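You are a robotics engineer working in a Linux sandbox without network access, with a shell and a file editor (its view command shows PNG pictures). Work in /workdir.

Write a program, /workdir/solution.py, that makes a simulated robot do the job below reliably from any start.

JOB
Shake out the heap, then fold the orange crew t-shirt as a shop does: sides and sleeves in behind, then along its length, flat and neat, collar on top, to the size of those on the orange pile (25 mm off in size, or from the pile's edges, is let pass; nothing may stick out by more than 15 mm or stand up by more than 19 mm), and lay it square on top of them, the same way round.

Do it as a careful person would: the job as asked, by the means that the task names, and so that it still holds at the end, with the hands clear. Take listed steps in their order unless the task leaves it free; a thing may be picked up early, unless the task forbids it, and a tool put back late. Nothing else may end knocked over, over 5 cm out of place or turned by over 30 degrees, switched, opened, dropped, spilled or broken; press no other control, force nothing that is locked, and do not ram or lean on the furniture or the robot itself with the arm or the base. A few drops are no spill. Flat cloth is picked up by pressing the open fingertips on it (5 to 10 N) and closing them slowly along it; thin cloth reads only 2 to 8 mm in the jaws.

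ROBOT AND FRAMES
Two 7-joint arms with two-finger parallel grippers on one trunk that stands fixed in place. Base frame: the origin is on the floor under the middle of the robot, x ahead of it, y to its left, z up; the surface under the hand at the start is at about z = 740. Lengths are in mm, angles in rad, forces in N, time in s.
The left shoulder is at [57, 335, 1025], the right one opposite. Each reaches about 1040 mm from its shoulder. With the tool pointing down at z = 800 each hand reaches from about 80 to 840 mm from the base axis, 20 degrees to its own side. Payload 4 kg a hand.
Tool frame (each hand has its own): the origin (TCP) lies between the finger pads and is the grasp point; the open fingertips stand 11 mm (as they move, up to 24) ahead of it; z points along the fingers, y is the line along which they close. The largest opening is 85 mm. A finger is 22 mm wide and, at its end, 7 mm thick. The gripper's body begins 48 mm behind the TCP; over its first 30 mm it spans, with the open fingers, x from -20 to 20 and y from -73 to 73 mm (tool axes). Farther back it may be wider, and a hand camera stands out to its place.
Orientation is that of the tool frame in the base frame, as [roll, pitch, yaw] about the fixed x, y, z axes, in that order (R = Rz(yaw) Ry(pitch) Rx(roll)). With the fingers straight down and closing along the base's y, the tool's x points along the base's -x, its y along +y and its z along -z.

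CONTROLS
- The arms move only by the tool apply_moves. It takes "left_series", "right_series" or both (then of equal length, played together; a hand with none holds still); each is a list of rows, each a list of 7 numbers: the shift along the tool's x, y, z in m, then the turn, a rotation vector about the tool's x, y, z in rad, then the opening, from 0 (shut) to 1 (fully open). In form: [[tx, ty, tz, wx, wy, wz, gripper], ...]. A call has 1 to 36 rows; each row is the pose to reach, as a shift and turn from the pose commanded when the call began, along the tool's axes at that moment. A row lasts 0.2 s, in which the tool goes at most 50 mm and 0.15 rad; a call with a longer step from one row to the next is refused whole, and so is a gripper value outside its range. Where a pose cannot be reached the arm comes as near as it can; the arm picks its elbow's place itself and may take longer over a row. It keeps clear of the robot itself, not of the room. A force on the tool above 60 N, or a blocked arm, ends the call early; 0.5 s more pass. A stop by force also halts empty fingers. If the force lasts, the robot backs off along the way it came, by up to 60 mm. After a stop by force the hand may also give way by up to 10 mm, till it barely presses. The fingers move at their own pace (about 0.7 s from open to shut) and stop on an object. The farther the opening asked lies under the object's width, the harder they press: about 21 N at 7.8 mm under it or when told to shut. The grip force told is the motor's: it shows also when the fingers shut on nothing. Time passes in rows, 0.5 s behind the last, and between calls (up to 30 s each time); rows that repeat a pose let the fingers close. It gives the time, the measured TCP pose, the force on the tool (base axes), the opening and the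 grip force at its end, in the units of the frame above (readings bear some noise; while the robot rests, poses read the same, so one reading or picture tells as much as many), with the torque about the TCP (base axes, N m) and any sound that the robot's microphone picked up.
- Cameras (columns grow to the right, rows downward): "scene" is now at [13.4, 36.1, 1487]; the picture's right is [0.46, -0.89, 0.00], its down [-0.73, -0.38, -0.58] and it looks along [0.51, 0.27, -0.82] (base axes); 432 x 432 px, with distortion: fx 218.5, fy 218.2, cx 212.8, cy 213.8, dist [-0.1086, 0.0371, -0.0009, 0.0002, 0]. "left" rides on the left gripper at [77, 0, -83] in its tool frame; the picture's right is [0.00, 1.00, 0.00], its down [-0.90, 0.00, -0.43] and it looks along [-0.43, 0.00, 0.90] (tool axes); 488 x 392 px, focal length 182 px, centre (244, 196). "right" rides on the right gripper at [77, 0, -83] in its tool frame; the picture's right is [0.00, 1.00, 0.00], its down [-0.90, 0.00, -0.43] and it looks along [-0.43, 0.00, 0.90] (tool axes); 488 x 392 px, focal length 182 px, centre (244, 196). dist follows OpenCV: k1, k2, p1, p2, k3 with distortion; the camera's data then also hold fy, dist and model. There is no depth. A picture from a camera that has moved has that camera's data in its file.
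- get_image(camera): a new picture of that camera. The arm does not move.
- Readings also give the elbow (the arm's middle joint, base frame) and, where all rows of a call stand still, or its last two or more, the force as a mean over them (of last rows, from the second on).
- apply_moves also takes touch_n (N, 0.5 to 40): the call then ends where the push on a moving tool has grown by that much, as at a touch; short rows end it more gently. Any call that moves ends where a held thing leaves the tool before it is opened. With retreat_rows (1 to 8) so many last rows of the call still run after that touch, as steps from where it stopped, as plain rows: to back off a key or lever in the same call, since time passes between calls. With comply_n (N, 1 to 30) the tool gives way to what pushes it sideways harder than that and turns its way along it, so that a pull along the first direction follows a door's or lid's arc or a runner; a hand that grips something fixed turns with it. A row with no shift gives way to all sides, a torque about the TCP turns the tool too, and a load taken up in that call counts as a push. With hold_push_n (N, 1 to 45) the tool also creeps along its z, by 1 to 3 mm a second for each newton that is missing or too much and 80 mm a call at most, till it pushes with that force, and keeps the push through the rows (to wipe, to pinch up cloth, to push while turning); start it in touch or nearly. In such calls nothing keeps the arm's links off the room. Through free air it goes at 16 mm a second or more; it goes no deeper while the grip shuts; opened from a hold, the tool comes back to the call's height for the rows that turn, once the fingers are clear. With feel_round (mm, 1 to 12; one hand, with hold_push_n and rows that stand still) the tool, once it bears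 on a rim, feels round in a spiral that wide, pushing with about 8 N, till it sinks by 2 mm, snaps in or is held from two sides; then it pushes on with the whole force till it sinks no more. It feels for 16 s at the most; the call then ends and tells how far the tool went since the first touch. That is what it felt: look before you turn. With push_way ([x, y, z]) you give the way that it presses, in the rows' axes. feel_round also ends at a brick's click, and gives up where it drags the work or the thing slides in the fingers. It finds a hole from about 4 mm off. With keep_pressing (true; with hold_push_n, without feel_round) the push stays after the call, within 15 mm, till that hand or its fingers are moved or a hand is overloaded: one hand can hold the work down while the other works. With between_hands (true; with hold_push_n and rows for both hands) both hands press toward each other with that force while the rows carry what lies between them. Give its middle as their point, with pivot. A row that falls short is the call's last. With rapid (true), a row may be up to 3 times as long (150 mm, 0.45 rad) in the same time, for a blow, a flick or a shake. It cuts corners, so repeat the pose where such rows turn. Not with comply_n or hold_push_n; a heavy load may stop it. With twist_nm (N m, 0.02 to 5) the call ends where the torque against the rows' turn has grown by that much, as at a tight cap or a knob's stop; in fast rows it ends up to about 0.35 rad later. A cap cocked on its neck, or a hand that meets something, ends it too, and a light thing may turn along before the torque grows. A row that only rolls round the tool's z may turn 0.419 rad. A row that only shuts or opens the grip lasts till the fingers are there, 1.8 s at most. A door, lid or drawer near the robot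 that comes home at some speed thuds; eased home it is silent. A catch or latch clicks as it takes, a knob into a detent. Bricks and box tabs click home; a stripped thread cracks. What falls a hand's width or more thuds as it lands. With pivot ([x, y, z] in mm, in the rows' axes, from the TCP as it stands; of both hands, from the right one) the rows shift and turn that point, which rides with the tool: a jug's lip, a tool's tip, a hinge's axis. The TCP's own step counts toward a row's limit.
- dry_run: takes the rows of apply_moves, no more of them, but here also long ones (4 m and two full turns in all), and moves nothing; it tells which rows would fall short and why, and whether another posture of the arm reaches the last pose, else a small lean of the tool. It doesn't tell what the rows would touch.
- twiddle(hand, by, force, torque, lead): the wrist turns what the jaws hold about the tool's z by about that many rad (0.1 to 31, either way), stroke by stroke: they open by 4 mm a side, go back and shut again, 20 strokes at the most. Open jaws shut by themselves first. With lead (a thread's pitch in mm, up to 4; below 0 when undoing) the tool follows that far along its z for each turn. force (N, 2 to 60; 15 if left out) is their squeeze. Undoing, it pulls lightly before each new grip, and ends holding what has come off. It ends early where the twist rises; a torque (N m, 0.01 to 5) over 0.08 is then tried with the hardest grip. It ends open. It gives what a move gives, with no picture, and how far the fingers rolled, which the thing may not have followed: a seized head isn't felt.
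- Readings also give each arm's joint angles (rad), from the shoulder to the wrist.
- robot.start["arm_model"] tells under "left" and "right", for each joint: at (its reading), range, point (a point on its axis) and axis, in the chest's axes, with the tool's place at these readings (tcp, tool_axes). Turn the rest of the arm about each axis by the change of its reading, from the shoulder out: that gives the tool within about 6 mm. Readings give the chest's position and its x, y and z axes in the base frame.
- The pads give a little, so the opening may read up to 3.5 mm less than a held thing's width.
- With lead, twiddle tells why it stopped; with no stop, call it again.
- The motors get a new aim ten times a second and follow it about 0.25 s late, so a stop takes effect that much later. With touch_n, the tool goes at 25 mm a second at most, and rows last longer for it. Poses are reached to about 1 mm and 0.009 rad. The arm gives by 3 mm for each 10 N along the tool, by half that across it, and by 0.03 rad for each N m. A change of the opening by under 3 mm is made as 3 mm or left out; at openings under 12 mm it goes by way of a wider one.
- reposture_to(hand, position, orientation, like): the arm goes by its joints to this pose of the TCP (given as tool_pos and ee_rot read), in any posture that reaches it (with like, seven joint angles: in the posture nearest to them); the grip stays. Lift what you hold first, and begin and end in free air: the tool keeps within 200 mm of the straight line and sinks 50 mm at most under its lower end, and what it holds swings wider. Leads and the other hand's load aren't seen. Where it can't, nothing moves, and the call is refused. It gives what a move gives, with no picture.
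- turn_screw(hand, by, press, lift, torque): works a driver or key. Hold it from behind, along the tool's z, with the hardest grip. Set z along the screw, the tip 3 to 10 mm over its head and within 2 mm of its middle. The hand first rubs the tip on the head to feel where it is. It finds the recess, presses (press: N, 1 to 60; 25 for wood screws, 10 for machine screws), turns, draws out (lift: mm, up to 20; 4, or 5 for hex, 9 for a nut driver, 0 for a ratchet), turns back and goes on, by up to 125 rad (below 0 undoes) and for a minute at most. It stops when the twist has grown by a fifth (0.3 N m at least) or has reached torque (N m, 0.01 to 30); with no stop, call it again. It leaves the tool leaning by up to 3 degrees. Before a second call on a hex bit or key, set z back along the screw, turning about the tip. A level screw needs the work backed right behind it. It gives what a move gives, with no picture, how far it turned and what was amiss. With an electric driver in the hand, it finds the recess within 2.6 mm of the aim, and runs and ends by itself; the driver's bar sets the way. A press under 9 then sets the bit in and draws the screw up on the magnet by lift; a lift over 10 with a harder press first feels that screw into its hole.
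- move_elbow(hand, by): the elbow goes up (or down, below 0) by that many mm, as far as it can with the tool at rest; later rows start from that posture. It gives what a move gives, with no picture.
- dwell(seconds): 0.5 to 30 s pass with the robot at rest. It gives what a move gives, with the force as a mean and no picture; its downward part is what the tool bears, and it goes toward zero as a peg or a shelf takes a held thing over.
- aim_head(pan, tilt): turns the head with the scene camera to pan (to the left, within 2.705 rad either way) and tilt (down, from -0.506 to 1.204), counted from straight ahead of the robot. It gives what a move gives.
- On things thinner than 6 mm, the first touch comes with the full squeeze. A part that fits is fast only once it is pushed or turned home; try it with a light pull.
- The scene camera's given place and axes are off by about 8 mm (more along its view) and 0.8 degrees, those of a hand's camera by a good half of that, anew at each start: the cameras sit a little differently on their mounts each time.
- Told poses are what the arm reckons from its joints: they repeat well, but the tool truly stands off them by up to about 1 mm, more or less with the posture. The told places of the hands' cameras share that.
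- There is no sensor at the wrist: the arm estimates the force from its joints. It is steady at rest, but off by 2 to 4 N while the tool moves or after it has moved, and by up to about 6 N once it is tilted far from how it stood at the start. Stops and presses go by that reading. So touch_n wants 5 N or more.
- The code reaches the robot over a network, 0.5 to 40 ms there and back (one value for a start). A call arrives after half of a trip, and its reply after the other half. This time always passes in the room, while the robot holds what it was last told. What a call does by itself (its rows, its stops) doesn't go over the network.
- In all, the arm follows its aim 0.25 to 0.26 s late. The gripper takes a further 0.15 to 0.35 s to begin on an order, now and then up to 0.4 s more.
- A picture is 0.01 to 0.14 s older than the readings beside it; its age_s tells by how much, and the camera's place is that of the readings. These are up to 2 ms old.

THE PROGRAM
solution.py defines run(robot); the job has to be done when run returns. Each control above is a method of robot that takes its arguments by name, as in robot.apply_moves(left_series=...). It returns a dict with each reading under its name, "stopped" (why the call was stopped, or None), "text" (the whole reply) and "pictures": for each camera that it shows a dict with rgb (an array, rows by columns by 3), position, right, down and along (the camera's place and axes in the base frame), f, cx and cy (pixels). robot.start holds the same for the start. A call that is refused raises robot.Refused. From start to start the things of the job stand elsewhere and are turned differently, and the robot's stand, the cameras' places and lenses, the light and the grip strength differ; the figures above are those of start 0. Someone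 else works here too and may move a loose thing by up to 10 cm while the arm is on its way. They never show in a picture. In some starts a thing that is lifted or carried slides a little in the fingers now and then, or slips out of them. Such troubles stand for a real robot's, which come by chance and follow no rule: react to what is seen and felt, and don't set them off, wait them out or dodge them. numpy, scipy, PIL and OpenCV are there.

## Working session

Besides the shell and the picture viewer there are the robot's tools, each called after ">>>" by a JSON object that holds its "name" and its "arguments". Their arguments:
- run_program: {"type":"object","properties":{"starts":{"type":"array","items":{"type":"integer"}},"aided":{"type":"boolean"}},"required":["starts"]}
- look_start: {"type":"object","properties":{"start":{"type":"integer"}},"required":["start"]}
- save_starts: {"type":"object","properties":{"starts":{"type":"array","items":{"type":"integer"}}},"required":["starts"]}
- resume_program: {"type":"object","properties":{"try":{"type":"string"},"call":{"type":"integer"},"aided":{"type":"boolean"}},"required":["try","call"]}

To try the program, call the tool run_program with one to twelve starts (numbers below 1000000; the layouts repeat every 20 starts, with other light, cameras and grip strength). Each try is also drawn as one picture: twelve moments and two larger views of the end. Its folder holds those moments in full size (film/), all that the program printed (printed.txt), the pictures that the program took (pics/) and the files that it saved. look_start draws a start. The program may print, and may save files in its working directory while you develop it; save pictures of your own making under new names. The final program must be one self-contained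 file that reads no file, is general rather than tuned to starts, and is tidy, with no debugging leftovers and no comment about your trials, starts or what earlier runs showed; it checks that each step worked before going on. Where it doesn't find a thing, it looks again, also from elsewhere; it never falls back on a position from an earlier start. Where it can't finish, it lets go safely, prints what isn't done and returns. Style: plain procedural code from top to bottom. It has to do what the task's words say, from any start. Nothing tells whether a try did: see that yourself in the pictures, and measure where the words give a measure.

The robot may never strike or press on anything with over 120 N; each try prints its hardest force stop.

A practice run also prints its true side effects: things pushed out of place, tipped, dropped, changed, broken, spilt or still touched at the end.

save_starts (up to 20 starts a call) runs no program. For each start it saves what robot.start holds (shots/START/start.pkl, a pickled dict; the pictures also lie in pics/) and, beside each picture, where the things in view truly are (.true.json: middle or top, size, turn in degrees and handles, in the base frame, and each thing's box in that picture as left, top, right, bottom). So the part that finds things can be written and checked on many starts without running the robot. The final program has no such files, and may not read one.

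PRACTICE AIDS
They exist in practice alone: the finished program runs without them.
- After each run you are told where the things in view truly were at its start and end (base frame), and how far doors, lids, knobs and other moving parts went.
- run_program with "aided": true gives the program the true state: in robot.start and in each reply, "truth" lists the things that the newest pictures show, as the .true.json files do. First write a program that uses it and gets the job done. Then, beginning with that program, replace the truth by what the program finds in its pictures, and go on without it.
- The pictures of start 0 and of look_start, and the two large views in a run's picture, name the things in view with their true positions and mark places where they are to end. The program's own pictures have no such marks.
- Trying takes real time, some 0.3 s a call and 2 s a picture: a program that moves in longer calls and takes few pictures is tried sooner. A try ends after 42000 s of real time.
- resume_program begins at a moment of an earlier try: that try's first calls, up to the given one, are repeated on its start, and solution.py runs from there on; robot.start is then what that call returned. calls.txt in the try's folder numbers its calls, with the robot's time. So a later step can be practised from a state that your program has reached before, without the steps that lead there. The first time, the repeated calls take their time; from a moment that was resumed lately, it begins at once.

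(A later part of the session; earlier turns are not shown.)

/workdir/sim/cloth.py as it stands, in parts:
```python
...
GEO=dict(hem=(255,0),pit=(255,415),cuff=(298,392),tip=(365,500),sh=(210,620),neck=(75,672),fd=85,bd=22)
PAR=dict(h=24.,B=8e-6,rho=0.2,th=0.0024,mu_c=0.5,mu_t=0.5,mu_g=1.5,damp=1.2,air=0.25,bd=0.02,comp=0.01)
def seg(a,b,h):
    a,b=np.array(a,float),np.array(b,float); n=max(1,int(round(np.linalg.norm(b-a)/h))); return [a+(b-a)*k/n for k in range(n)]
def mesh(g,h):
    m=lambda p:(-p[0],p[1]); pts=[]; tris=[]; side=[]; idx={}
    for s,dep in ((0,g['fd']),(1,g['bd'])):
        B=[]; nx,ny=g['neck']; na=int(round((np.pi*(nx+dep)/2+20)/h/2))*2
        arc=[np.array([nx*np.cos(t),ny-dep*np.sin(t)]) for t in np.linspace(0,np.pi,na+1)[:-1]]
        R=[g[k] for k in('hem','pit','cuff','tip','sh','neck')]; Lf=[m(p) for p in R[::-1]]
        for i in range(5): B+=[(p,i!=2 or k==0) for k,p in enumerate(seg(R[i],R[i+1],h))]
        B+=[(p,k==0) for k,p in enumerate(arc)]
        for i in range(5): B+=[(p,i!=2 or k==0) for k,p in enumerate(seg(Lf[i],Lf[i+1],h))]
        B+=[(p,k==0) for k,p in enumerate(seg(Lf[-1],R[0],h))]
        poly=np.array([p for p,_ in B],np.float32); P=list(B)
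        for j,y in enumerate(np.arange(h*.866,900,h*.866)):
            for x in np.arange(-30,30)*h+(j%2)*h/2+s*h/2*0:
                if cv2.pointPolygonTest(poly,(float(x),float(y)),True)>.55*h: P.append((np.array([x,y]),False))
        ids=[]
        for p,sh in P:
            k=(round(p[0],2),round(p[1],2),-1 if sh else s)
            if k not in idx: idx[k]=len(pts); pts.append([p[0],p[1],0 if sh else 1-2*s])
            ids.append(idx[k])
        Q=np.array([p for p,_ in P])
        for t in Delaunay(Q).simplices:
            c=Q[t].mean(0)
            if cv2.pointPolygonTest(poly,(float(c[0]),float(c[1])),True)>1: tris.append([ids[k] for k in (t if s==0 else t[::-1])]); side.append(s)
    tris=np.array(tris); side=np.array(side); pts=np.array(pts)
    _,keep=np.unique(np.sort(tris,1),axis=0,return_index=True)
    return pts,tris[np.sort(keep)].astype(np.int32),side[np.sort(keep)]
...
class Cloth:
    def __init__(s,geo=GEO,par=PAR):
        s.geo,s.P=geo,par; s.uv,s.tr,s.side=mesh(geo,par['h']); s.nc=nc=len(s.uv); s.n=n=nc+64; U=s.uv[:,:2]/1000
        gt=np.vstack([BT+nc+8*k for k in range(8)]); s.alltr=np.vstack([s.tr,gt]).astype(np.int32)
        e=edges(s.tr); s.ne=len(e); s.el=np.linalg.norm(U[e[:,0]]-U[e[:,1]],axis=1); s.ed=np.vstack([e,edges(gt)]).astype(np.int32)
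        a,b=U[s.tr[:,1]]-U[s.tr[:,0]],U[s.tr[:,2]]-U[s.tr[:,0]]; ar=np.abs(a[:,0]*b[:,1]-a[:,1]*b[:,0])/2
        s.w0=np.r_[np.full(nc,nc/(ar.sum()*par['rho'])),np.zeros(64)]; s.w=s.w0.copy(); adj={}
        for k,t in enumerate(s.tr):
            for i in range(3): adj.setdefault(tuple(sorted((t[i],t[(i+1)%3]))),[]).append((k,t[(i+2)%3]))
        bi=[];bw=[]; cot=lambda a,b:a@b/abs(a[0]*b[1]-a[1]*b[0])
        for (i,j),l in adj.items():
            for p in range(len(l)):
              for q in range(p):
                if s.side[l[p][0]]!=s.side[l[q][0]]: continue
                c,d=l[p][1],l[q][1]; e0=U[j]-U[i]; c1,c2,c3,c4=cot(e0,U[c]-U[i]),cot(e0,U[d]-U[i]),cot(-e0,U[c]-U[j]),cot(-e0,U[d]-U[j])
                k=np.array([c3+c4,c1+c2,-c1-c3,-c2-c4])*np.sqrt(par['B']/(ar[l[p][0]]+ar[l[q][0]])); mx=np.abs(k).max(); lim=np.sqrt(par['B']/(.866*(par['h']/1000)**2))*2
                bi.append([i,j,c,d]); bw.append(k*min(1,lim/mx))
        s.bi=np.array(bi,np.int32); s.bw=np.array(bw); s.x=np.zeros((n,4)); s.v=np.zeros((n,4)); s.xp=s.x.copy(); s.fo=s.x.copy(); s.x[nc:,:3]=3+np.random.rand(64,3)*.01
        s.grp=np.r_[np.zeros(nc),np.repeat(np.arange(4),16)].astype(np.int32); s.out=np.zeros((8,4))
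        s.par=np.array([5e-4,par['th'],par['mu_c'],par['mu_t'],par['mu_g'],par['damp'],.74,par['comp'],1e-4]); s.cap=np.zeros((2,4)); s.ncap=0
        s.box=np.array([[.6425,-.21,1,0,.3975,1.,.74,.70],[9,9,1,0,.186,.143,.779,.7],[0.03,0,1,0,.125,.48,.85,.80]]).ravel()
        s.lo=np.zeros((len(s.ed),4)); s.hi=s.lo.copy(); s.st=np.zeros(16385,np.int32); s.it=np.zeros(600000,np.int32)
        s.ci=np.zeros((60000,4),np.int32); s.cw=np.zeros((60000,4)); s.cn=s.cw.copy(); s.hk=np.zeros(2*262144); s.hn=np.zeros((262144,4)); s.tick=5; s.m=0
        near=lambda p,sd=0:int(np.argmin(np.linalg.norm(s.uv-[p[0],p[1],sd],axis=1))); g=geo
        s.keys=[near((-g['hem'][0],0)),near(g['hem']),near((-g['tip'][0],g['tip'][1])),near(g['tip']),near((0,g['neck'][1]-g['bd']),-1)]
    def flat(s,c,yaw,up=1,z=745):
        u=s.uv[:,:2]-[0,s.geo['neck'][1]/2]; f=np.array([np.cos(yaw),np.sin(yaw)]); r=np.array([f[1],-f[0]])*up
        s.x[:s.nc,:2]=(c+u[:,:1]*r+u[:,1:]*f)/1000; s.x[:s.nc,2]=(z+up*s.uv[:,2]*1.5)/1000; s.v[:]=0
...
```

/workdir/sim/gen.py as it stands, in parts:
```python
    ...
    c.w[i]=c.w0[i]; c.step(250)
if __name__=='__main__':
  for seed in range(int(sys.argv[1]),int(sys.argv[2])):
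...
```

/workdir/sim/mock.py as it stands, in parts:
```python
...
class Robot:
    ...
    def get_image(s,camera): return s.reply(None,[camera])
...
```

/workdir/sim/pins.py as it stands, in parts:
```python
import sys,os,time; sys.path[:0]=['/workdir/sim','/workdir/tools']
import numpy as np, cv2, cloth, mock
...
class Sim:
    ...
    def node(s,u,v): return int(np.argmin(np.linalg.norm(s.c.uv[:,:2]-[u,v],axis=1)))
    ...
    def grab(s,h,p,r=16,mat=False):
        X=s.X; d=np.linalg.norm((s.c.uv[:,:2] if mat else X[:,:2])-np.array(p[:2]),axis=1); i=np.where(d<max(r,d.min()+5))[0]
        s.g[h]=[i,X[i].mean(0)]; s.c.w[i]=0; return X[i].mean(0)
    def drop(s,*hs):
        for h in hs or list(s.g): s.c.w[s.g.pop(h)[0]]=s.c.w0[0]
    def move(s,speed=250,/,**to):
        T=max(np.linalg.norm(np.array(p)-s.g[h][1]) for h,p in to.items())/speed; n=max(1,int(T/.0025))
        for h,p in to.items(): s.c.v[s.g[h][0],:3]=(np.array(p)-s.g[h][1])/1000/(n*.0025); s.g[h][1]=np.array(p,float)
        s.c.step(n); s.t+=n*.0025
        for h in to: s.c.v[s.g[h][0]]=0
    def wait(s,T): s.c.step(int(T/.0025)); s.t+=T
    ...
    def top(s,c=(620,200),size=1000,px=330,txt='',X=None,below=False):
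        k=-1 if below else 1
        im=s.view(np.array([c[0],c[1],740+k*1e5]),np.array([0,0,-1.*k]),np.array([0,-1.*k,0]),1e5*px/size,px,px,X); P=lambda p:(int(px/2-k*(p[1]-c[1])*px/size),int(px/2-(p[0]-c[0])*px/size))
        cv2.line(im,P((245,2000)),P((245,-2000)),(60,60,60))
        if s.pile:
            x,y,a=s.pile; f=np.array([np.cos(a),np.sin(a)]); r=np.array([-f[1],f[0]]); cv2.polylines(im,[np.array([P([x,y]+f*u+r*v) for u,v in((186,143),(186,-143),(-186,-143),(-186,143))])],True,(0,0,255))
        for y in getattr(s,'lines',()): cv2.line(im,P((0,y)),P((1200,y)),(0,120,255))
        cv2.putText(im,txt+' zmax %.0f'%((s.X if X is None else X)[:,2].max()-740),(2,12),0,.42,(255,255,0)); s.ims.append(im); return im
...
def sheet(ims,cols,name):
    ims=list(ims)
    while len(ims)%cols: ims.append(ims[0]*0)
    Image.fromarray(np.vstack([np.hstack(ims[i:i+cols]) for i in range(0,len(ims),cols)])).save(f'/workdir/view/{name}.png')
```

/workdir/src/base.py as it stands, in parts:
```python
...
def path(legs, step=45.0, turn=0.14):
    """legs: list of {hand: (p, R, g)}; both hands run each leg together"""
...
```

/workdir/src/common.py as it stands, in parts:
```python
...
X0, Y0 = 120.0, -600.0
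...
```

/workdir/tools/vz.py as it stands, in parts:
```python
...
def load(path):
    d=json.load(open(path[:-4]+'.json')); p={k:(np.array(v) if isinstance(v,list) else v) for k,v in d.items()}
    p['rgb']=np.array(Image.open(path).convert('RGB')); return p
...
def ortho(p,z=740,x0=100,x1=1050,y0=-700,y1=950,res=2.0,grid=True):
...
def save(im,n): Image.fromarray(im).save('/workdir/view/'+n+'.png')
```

View /workdir/view/a.png

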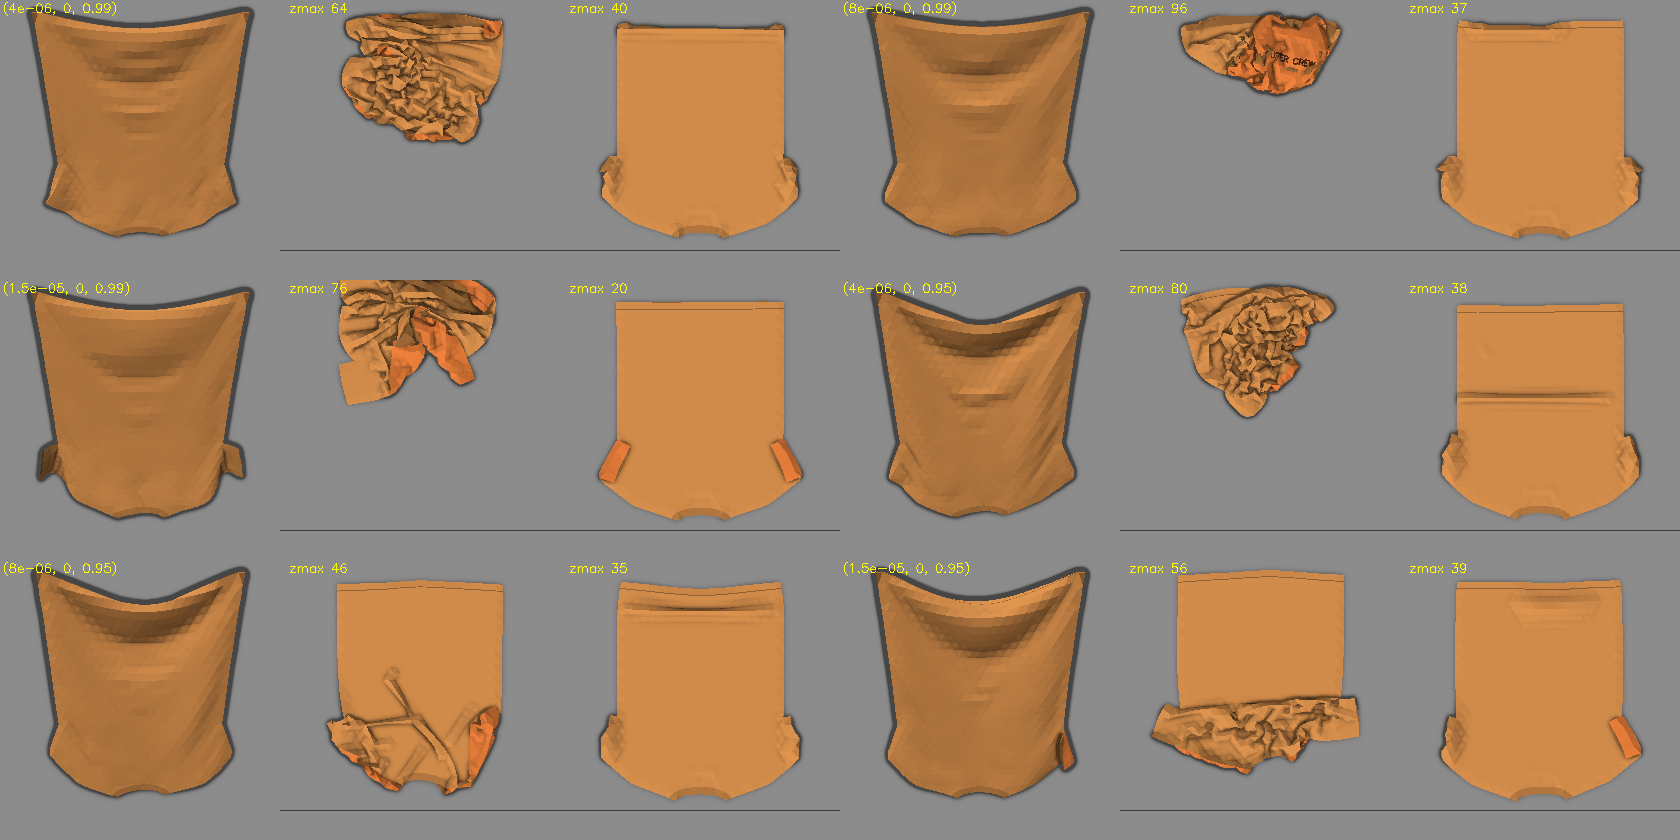

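View /workdir/view/b.png

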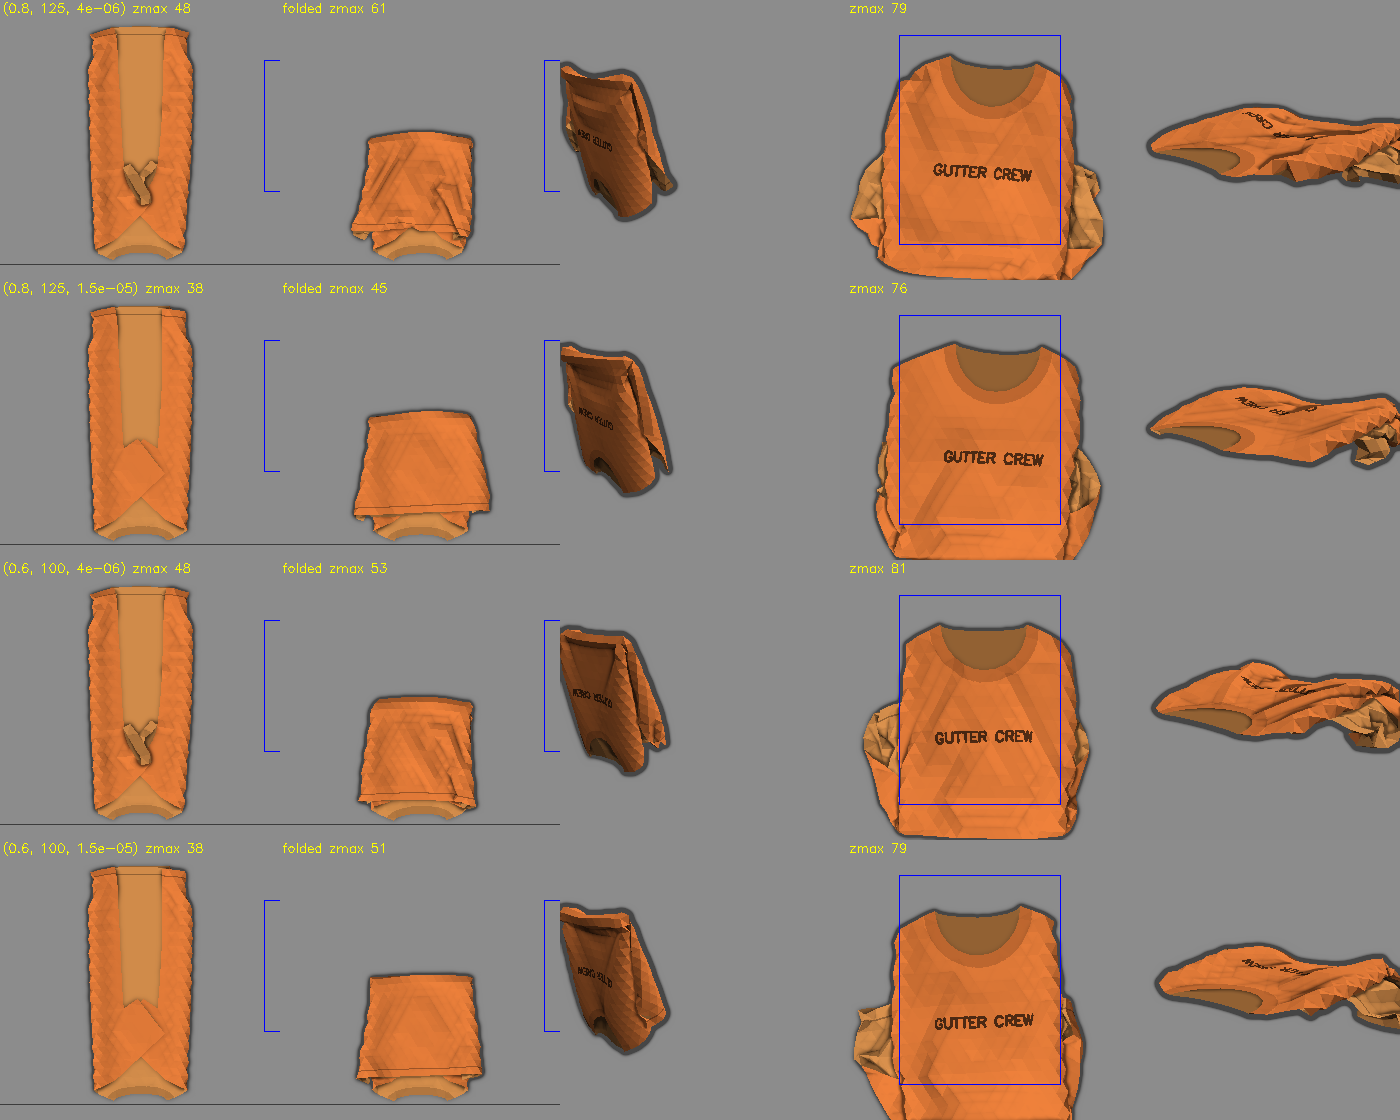

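```bash
cd /workdir; for k in 100 101 102 103 104 105 106 107 108 109 110 111; do echo == $k; grep -A1 -E "^(laid from|diagonal laid|folded|laid fan)" runs/005_start$k/printed.txt | grep truth | cut -c1-330; done; tail -5 runs/005_start108/calls.txt | cut -c1-200; ls runs/005_start108 runs/005_start108/film
```

```text
== 100
   truth {'centre': [494.0, 194.0, 770.0], 'top_z': 898.0, 'own_corners': [[385.0, 487.0, 742.0], [530.0, 529.0, 747.0], [421.0, 47.0, 741.0], [395.0, 24.0, 750.0]], 'lies_open': 0.38, 'neck': [538.0, -28.0, 854.0]}
   truth {'centre': [750.0, 339.0, 748.0], 'top_z': 803.0, 'own_corners': [[716.0, 584.0, 764.0], [545.0, 568.0, 747.0], [569.0, 90.0, 741.0], [732.0, 259.0, 749.0]], 'lies_open': 0.64, 'neck': [919.0, 87.0, 754.0]}
== 101
   truth {'centre': [648.0, 368.0, 761.0], 'top_z': 875.0, 'own_corners': [[797.0, 450.0, 742.0], [684.0, 474.0, 776.0], [735.0, 120.0, 748.0], [438.0, 320.0, 741.0]], 'lies_open': 0.45, 'neck': [605.0, 136.0, 742.0]}
   truth {'centre': [778.0, 294.0, 751.0], 'top_z': 791.0, 'own_corners': [[819.0, 466.0, 741.0], [858.0, 415.0, 741.0], [508.0, 315.0, 741.0], [871.0, 42.0, 756.0]], 'lies_open': 0.5, 'neck': [693.0, 53.0, 742.0]}
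== 102
   truth {'centre': [465.0, 341.0, 771.0], 'top_z': 890.0, 'own_corners': [[440.0, 605.0, 769.0], [367.0, 595.0, 742.0], [450.0, 176.0, 759.0], [404.0, 165.0, 750.0]], 'lies_open': 0.24, 'neck': [515.0, 170.0, 744.0]}
== 103
== 104
   truth {'centre': [562.0, 366.0, 771.0], 'top_z': 899.0, 'own_corners': [[543.0, 597.0, 835.0], [365.0, 550.0, 742.0], [578.0, 155.0, 741.0], [349.0, 330.0, 746.0]], 'lies_open': 0.32, 'neck': [598.0, 183.0, 762.0]}
   truth {'centre': [408.0, 253.0, 766.0], 'top_z': 815.0, 'own_corners': [[424.0, 446.0, 811.0], [397.0, 572.0, 745.0], [448.0, 354.0, 741.0], [362.0, -6.0, 763.0]], 'lies_open': 0.21, 'neck': [434.0, 49.0, 750.0]}
== 105
   truth {'centre': [551.0, 333.0, 757.0], 'top_z': 871.0, 'own_corners': [[348.0, 503.0, 742.0], [656.0, 656.0, 848.0], [389.0, 332.0, 741.0], [610.0, 59.0, 757.0]], 'lies_open': 0.46, 'neck': [558.0, 91.0, 742.0]}
   truth {'centre': [507.0, 773.0, 684.0], 'top_z': 783.0, 'own_corners': [[618.0, 770.0, 644.0], [882.0, 757.0, 753.0], [508.0, 796.0, 383.0], [379.0, 755.0, 741.0]], 'lies_open': 0.24, 'neck': [242.0, 801.0, 616.0]}
== 106
   truth {'centre': [594.0, 216.0, 784.0], 'top_z': 960.0, 'own_corners': [[397.0, 205.0, 943.0], [592.0, 331.0, 763.0], [775.0, 252.0, 741.0], [749.0, 159.0, 779.0]], 'lies_open': 0.25, 'neck': [799.0, 137.0, 748.0]}
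== 107
   truth {'centre': [634.0, 206.0, 772.0], 'top_z': 960.0, 'own_corners': [[389.0, 209.0, 934.0], [592.0, 301.0, 756.0], [833.0, 234.0, 741.0], [765.0, 211.0, 770.0]], 'lies_open': 0.22, 'neck': [876.0, 137.0, 762.0]}
   truth {'centre': [599.0, 621.0, 763.0], 'top_z': 809.0, 'own_corners': [[214.0, 677.0, 744.0], [445.0, 687.0, 741.0], [593.0, 566.0, 741.0], [776.0, 667.0, 777.0]], 'lies_open': 0.23, 'neck': [715.0, 577.0, 742.0]}
== 108
   truth {'centre': [573.0, 389.0, 751.0], 'top_z': 794.0, 'own_corners': [[264.0, 536.0, 742.0], [276.0, 166.0, 742.0], [761.0, 131.0, 741.0], [720.0, 532.0, 741.0]], 'lies_open': 0.63, 'neck': [749.0, 428.0, 742.0]}
== 109
   truth {'centre': [624.0, 344.0, 764.0], 'top_z': 822.0, 'own_corners': [[647.0, 420.0, 799.0], [602.0, 421.0, 806.0], [632.0, 35.0, 742.0], [540.0, 420.0, 741.0]], 'lies_open': 0.21, 'neck': [610.0, 283.0, 742.0]}
== 110
   truth {'centre': [607.0, 239.0, 769.0], 'top_z': 825.0, 'own_corners': [[726.0, 394.0, 743.0], [566.0, 109.0, 814.0], [686.0, 45.0, 741.0], [520.0, 277.0, 744.0]], 'lies_open': 0.18, 'neck': [569.0, 242.0, 742.0]}
== 111
   truth {'centre': [626.0, 39.0, 1102.0], 'top_z': 1412.0, 'own_corners': [[563.0, 141.0, 1009.0], [616.0, 59.0, 806.0], [605.0, -67.0, 815.0], [631.0, -11.0, 1266.0]], 'lies_open': 0.08, 'neck': [664.0, -41.0, 1070.0]}
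29 59.7 s apply_moves
30 62.6 s apply_moves
31 62.6 s get_image
32 62.7 s get_image
33 62.7 s get_image
runs/005_start108:
calls.txt
film
film.png
pics
printed.txt
solution.py

runs/005_start108/film:
00_0s.png
01_8s.png
02_27s.png
03_28s.png
04_31s.png
05_41s.png
06_47s.png
07_47s.png
08_53s.png
09_54s.png
10_63s.png
11_63s.png
```

```bash
cd /workdir; cat > /tmp/s1.py <<'E'
import sys; sys.path.insert(0,'/workdir/tools')
import vz, numpy as np, cv2
from PIL import Image
out=[]
for r,a,b in (('108','038_left','039_right'),('101','067_left','068_right'),('100','055_left','056_right')):
    L=vz.load(f'runs/005_start{r}/pics/{a}.png'); R=vz.load(f'runs/005_start{r}/pics/{b}.png')
    kw=dict(x0=200,x1=1000,y0=-60,y1=700,res=1.5,grid=False)
    out.append(np.vstack([vz.ortho(L,743,**kw),vz.ortho(R,743,**kw)]))
    print(L['position'],R['position'])
vz.save(np.hstack(out),'a')
E
python3 /tmp/s1.py
```

```text
[ 599.3  522.  1327.9] [ 561.6   -1.7 1251.1]
[ 561.1  420.2 1351.6] [ 479.8   -2.9 1241.3]
[ 560.   416.  1350.3] [4.8200e+02 1.0000e-01 1.2491e+03]
```

View /workdir/view/a.png

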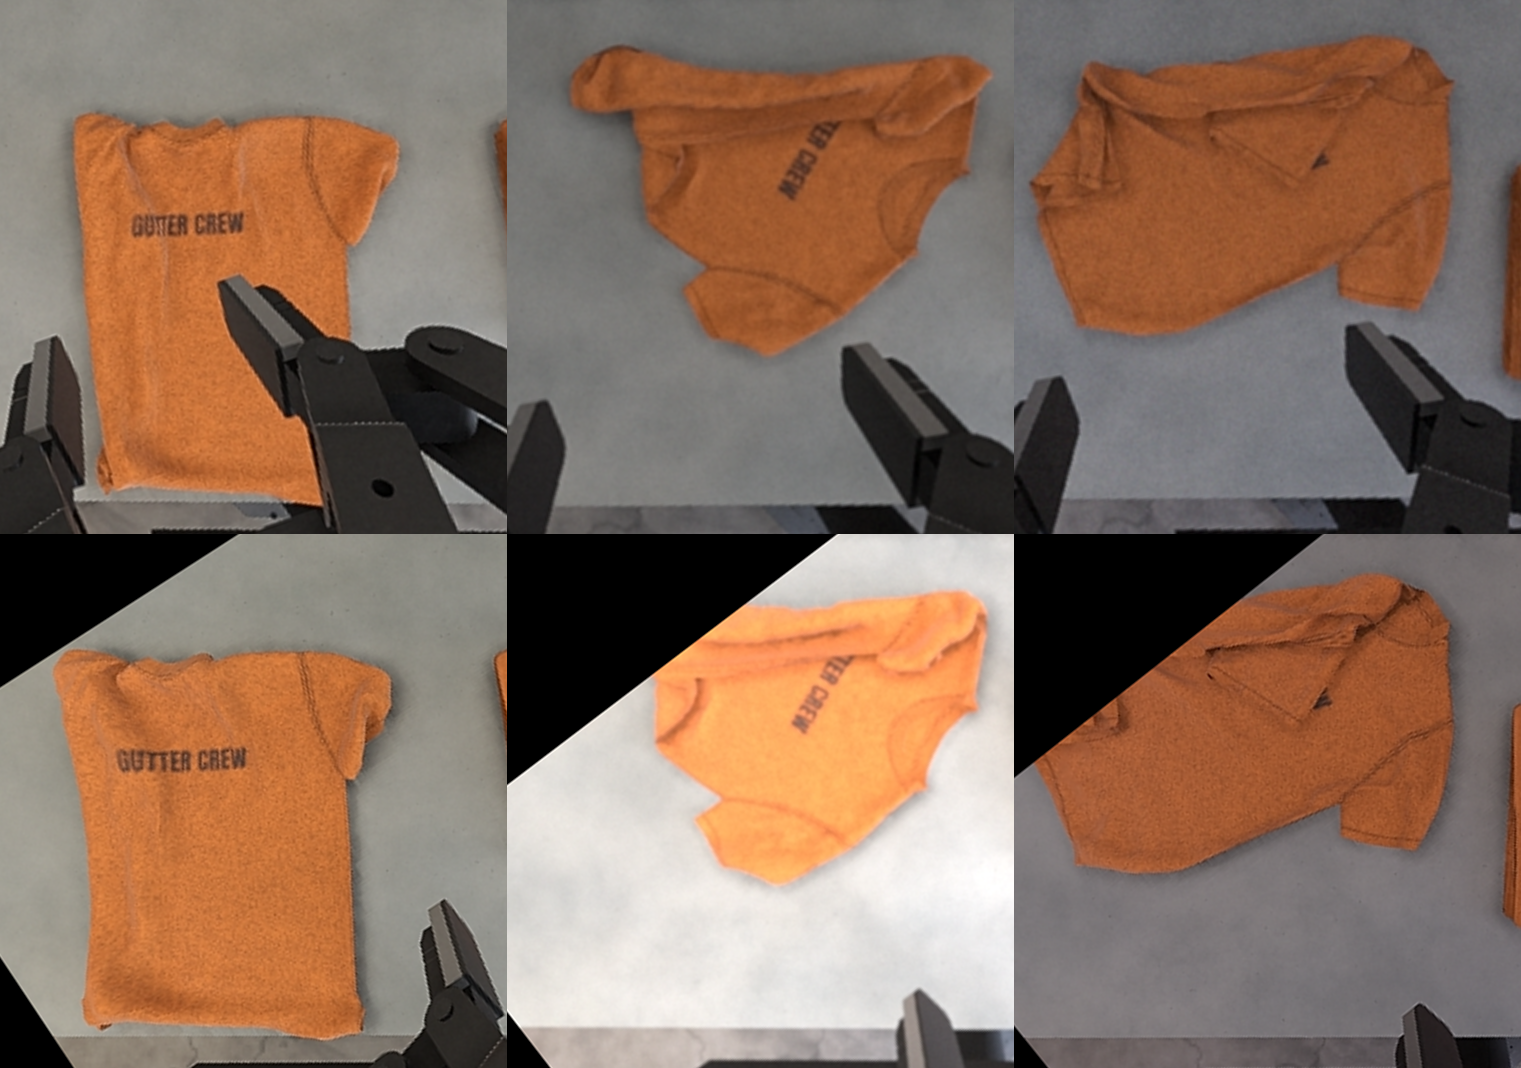

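```bash
cd /workdir; cp solution.py src/old005.py; cat > solution.py <<'E'
import time


def run(robot):
    t = time.time()
    for _ in range(3):
        robot.get_image(camera="scene")
    print("from %.1f to %.1f" % (t % 10000, time.time() % 10000))
E
```

```text
(no output)
```

>>> {"name": "resume_program", "arguments": {"try": "005_start108", "call": 2, "aided": true}}

```text
start 108: the program ran to its end; ended at 5 s after 3 calls; force stops 0; side effects: none; picture: runs/006_start108/film.png
truly, at the start (base frame, mm): orange crew t-shirt middle [447.0, 253.0, 784.0], its own corners (two of the hem, then the upper outer ends) [[353.0, 245.0, 743.0], [457.0, 271.0, 742.0], [366.0, 128.0, 752.0], [378.0, 312.0, 741.0]], the middle of its top edge [556.0, 221.0, 744.0], 12% lying open
truly, at the end (base frame, mm): orange crew t-shirt middle [447.0, 253.0, 784.0], its own corners (two of the hem, then the upper outer ends) [[353.0, 245.0, 743.0], [457.0, 271.0, 742.0], [366.0, 128.0, 752.0], [378.0, 312.0, 741.0]], the middle of its top edge [556.0, 221.0, 744.0], 12% lying open
from 578.3 to 580.9
```

>>> {"name": "resume_program", "arguments": {"try": "005_start108", "call": 2, "aided": true}}

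```text
start 108: the program ran to its end; ended at 5 s after 3 calls; force stops 0; side effects: none; picture: runs/007_start108/film.png
truly, at the start (base frame, mm): orange crew t-shirt middle [447.0, 253.0, 784.0], its own corners (two of the hem, then the upper outer ends) [[353.0, 245.0, 743.0], [457.0, 271.0, 742.0], [366.0, 128.0, 752.0], [378.0, 312.0, 741.0]], the middle of its top edge [556.0, 221.0, 744.0], 12% lying open
truly, at the end (base frame, mm): orange crew t-shirt middle [447.0, 253.0, 784.0], its own corners (two of the hem, then the upper outer ends) [[353.0, 245.0, 743.0], [457.0, 271.0, 742.0], [366.0, 128.0, 752.0], [378.0, 312.0, 741.0]], the middle of its top edge [556.0, 221.0, 744.0], 12% lying open
from 655.5 to 657.9
```

```bash
ls /workdir/runs
```

```text
002_start1
003_start0
004_start1
004_start10
004_start12
004_start13
004_start16
004_start17
004_start2
004_start3
004_start5
004_start6
004_start7
004_start9
005_start100
005_start101
005_start102
005_start103
005_start104
005_start105
005_start106
005_start107
005_start108
005_start109
005_start110
005_start111
006_start108
007_start108
```

```bash
cd /workdir; cp src/old005.py solution.py; head -12 runs/005_start108/printed.txt | cut -c1-260 | grep -i pile; for k in 100 101 102 103 104 105 106 107 109 110 111; do grep -h "^pile" runs/005_start$k/printed.txt | python3 -c "
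import sys,re,numpy as np
l=sys.stdin.read(); a=np.array(eval(l[5:l.index('heap')])); print($k,a.mean(0))"; done
python3 - <<'E'
import re
s=open('/workdir/sim/cloth.py').read()
s=s.replace("def mesh(g,h):","def mesh(g,h,sq=0):")
s=s.replace("""        for j,y in enumerate(np.arange(h*.866,900,h*.866)):
            for x in np.arange(-30,30)*h+(j%2)*h/2+s*h/2*0:""","""        hx=510/round(510/h); hy=415/round(415/h)
        for j,y in enumerate(np.arange(hy,900,hy) if sq else np.arange(h*.866,900,h*.866)):
            for x in (np.arange(-30,30)*hx-255%hx*0+(round(510/h)%2)*hx/2 if sq else np.arange(-30,30)*h+(j%2)*h/2):""")
s=s.replace("for t in Delaunay(Q).simplices:","Qd=Q+(np.c_[np.cos(np.pi*Q[:,1]/hy)*np.cos(np.pi*(Q[:,0]+255)/hx)*0+np.cos(np.pi*Q[:,1]/hy)*.01,0*Q[:,0]] if sq else 0)\n        for t in Delaunay(Qd).simplices:")
s=s.replace("if cv2.pointPolygonTest(poly,(float(c[0]),float(c[1])),True)>1:","if cv2.pointPolygonTest(poly,(float(c[0]),float(c[1])),True)>1 and abs(np.linalg.det(Q[t[1:]]-Q[t[0]]))>5:")
s=s.replace("mesh(geo,par['h'])","mesh(geo,par['h'],par['sq'])").replace("comp=0.01)","comp=0.01,sq=0)")
open('/workdir/sim/cloth.py','w').write(s)
E
cat > /tmp/t6.py <<'E'
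import sys,os; sys.path.insert(0,'/workdir/sim')
from pins import *
from multiprocessing import Pool
C=250
REG={'A':dict(B=8e-6),'G':dict(B=8e-6,sq=1,h=25.5),'Gs':dict(B=3e-6,sq=1,h=28.4),'F':dict(B=8e-6,h=17.)}
def arc(s,pairs,k=.8,n=8,z1=764,r=16):
    P={h:s.grab(h,p,r) for h,(p,q) in pairs.items()}
    for t in np.linspace(0,np.pi,n+1)[1:]:
        s.move(300,**{h:np.r_[P[h][:2]+(np.array(q)-P[h][:2])*(1-np.cos(t))/2,P[h][2]+t/np.pi*(z1-P[h][2])+k*np.linalg.norm(q-P[h][:2])/2*np.sin(t)] for h,(p,q) in pairs.items()})
    s.wait(.3); s.drop(); s.wait(.5)
def strip(R,line=152):
    s=Sim(**REG[R]); f=f'/tmp/strip{R}{line}.npy'
    if os.path.exists(f): s.c.x[:]=np.load(f); return s
    s.c.flat(np.array([590,C]),np.pi,-1); s.wait(.3); X0=s.X.copy()
    def pair(u,v):
        i=s.node(u,v); q=X0[i,:2].copy(); sg=np.sign(q[1]-C); q[1]=C+sg*(2*line-abs(q[1]-C)); return s.X[i],q
    for sg in (1,-1):
        for p in ((sg*345,500),(sg*245,15)): arc(s,{'a':pair(*p)},.65)
    np.save(f,s.c.x); return s
def two(s,sp,x,y,z,w=128): s.move(sp,l=(x,y+w,z),r=(x,y-w,z))
def hmap(s,c,size=500,px=280,txt=''):
    X=s.X; m=np.zeros((px,px),np.float32); P=np.c_[px/2-(X[:,1]-c[1])*px/size,px/2-(X[:,0]-c[0])*px/size]; z=X[s.c.tr][:,:,2].mean(1)
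    for t in np.argsort(z): cv2.fillConvexPoly(m,np.round(P[s.c.tr[t]]).astype(np.int32),float(z[t]))
    base=779 if s.pile and abs(c[1]-s.pile[1])<100 else 740
    im=cv2.applyColorMap(np.clip((m-base)/60*255,0,255).astype(np.uint8),cv2.COLORMAP_TURBO)[...,::-1].copy(); im[m==0]=128
    cv2.putText(im,txt+' med %.0f max %.0f'%(np.median(m[m>0])-base,m.max()-base),(2,12),0,.42,(255,255,0)); s.ims.append(im)
def pre(R):
    s=strip(R); s.top(c=(590,C),size=750,px=280,txt=R+' %d'%s.c.nc); hmap(s,(590,C),750); return s.ims
if __name__=='__main__': sheet(sum(Pool(2).map(pre,list(REG),1),[]),4,'a')
E
export OMP_NUM_THREADS=1 OPENBLAS_NUM_THREADS=1; time python3 /tmp/t6.py
```

```text
pile [[481.0, -100.0], [529.0, -369.0], [868.0, -309.0], [820.0, -40.0]] heap [420.38356164 257.95890411]
100 [ 582. -182.]
101 [ 658.5  -251.25]
102 [ 653. -298.]
103 [ 602.   -314.25]
104 [ 572.5 -208.5]
105 [ 604. -195.]
106 [ 510.   -188.25]
107 [ 567.5 -296. ]
109 [ 619.5 -309.5]
110 [ 531.   -181.75]
111 [ 618.   -312.75]
real	0m38.291s
user	0m55.168s
sys	0m0.207s
```

View /workdir/view/a.png

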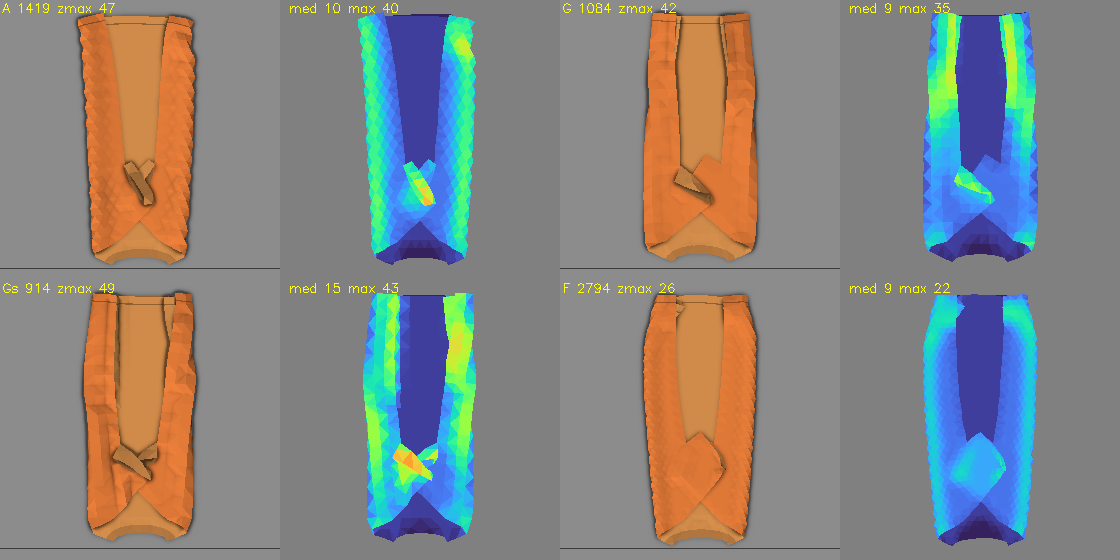

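```bash
cd /workdir; cat > /tmp/p1.py <<'E'
import sys; sys.path.insert(0,'/workdir/tools')
import vz, numpy as np, cv2, json, glob, pickle
ims=[]
for k in (0,1,2,3,6,8,9,11):
    R=vz.load(f'runs/005_start{100+k}/pics/004_right.png'); T=json.load(open(glob.glob(f'shots/{k}/pics/*scene.true.json')[0]))
    T=T['things'] if isinstance(T,dict) else T
    P=[t for t in T if 'folded' in t['name']]; 
    if k<2: print(P)
    c=P[0]['centre']; im=vz.ortho(R,779,c[0]-260,c[0]+260,c[1]-220,c[1]+220,1.2,False); ims.append(im[:430,:365]); print(k,[(p['centre'],p.get('yaw',p.get('turn')),p.get('size')) for p in P],R['position'])
vz.save(np.vstack([np.hstack(ims[:4]),np.hstack(ims[4:])]),'a')
E
python3 /tmp/p1.py
```

```text
[{'name': 'folded crew t-shirt', 'centre': [588.0, -189.0, 769.0], 'size': [286.0, 372.0, 20.0], 'yaw': -91.0, 'tilt': 0, 'foot_top_z': [760.0, 779.0], 'box': [287, 194, 374, 290]}, {'name': 'folded crew t-shirt', 'centre': [605.0, -187.0, 749.0], 'size': [286.0, 372.0, 20.0], 'yaw': -94.0, 'tilt': 0, 'foot_top_z': [736.0, 762.0], 'box': [283, 217, 357, 290]}]
0 [([588.0, -189.0, 769.0], -91.0, [286.0, 372.0, 20.0]), ([605.0, -187.0, 749.0], -94.0, [286.0, 372.0, 20.0])] [ 514.4 -199.4 1307.8]
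[]Traceback (most recent call last):
  File "/tmp/p1.py", line 9, in <module>
    c=P[0]['centre']; im=vz.ortho(R,779,c[0]-260,c[0]+260,c[1]-220,c[1]+220,1.2,False); ims.append(im[:430,:365]); print(k,[(p['centre'],p.get('yaw',p.get('turn')),p.get('size')) for p in P],R['position'])
      ~^^^
IndexError: list index out of range
```

View /workdir/view/a.png

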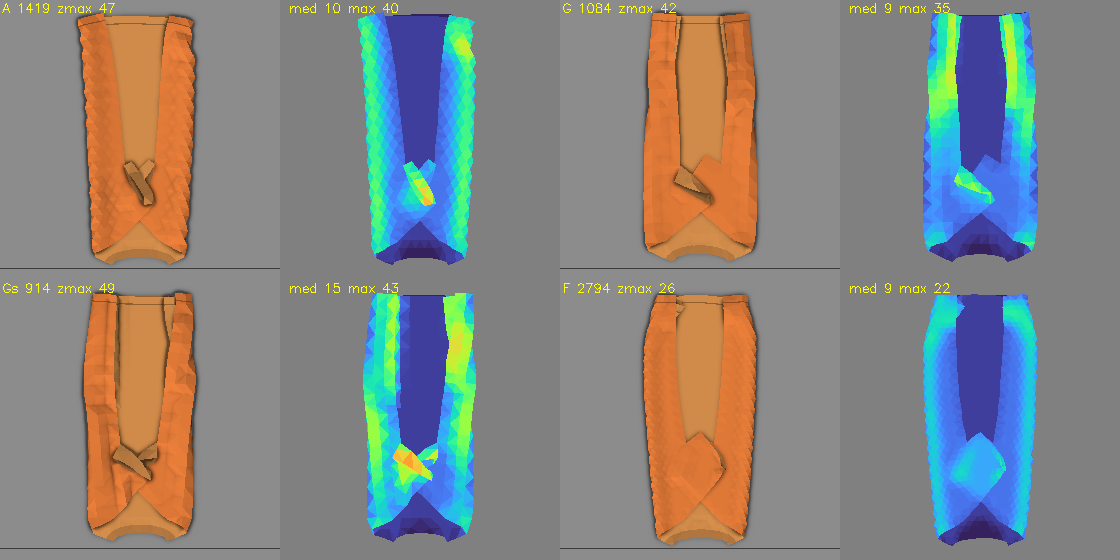

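>>> {"name": "save_starts", "arguments": {"starts": [100,101,102,103,104,105,106,107,108,109,110,111]}}

```text
shots/100: start.pkl, pics/000_scene.true.json, pics/000_right.true.json, pics/000_left.true.json
shots/101: start.pkl, pics/000_scene.true.json, pics/000_right.true.json, pics/000_left.true.json
shots/102: start.pkl, pics/000_scene.true.json, pics/000_right.true.json, pics/000_left.true.json
shots/103: start.pkl, pics/000_scene.true.json, pics/000_right.true.json, pics/000_left.true.json
shots/104: start.pkl, pics/000_scene.true.json, pics/000_right.true.json, pics/000_left.true.json
shots/105: start.pkl, pics/000_scene.true.json, pics/000_right.true.json, pics/000_left.true.json
shots/106: start.pkl, pics/000_scene.true.json, pics/000_right.true.json, pics/000_left.true.json
shots/107: start.pkl, pics/000_scene.true.json, pics/000_right.true.json, pics/000_left.true.json
shots/108: start.pkl, pics/000_scene.true.json, pics/000_right.true.json, pics/000_left.true.json
shots/109: start.pkl, pics/000_scene.true.json, pics/000_right.true.json, pics/000_left.true.json
shots/110: start.pkl, pics/000_scene.true.json, pics/000_right.true.json, pics/000_left.true.json
shots/111: start.pkl, pics/000_scene.true.json, pics/000_right.true.json, pics/000_left.true.json
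```

```bash
cd /workdir; cat > /tmp/p1.py <<'E'
import sys; sys.path.insert(0,'/workdir/tools')
import vz, numpy as np, cv2, json, glob, pickle
ims=[]
def piles(k):
    out={}
    for f in glob.glob(f'/workdir/shots/{k}/pics/*.true.json'):
        T=json.load(open(f)); T=T['things'] if isinstance(T,dict) else T
        for t in T:
            if 'folded' in t['name']: out[t['centre'][2]]=t
    return [out[z] for z in sorted(out,reverse=True)]
if __name__=='__main__':
  for k in range(100,112):
    R=vz.load(f'runs/005_start{k}/pics/004_right.png'); P=piles(k); print(k,[(p['centre'],p['yaw'],p['size']) for p in P],[(p['centre'],p['yaw']) for p in piles(k-100)][:1])
    if not P: continue
    c=P[0]['centre']; im=vz.ortho(R,779,c[0]-260,c[0]+260,c[1]-220,c[1]+220,1.2,False); a=np.radians(P[0]['yaw']+90); f=np.array([np.cos(a),np.sin(a)]); r=np.array([-f[1],f[0]])
    Q=np.array([f*u+r*v for u,v in((186,143),(186,-143),(-186,-143),(-186,143))]); cv2.polylines(im,[np.round(np.c_[220-Q[:,1],260-Q[:,0]]/1.2).astype(np.int32)],True,(0,0,255)); ims.append(im[:430,:365])
  vz.save(np.vstack([np.hstack(ims[:4]),np.hstack(ims[4:8])]),'a')
E
python3 /tmp/p1.py
```

```text
100 [([588.0, -188.0, 769.0], -91.0, [286.0, 372.0, 20.0]), ([605.0, -186.0, 749.0], -94.0, [286.0, 372.0, 20.0])] [([588.0, -189.0, 769.0], -91.0)]
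101 [] []
102 [] []
103 [] []
104 [([578.0, -208.0, 769.0], -86.0, [286.0, 372.0, 20.0])] [([578.0, -208.0, 769.0], -86.0)]Traceback (most recent call last):
  File "/tmp/p1.py", line 13, in <module>
    R=vz.load(f'runs/005_start{k}/pics/004_right.png'); P=piles(k); print(k,[(p['centre'],p['yaw'],p['size']) for p in P],[(p['centre'],p['yaw']) for p in piles(k-100)][:1])
  File "/workdir/tools/vz.py", line 4, in load
    d=json.load(open(path[:-4]+'.json')); p={k:(np.array(v) if isinstance(v,list) else v) for k,v in d.items()}
                ~~~~^^^^^^^^^^^^^^^^^^^
FileNotFoundError: [Errno 2] No such file or directory: 'runs/005_start105/pics/004_right.json'
```

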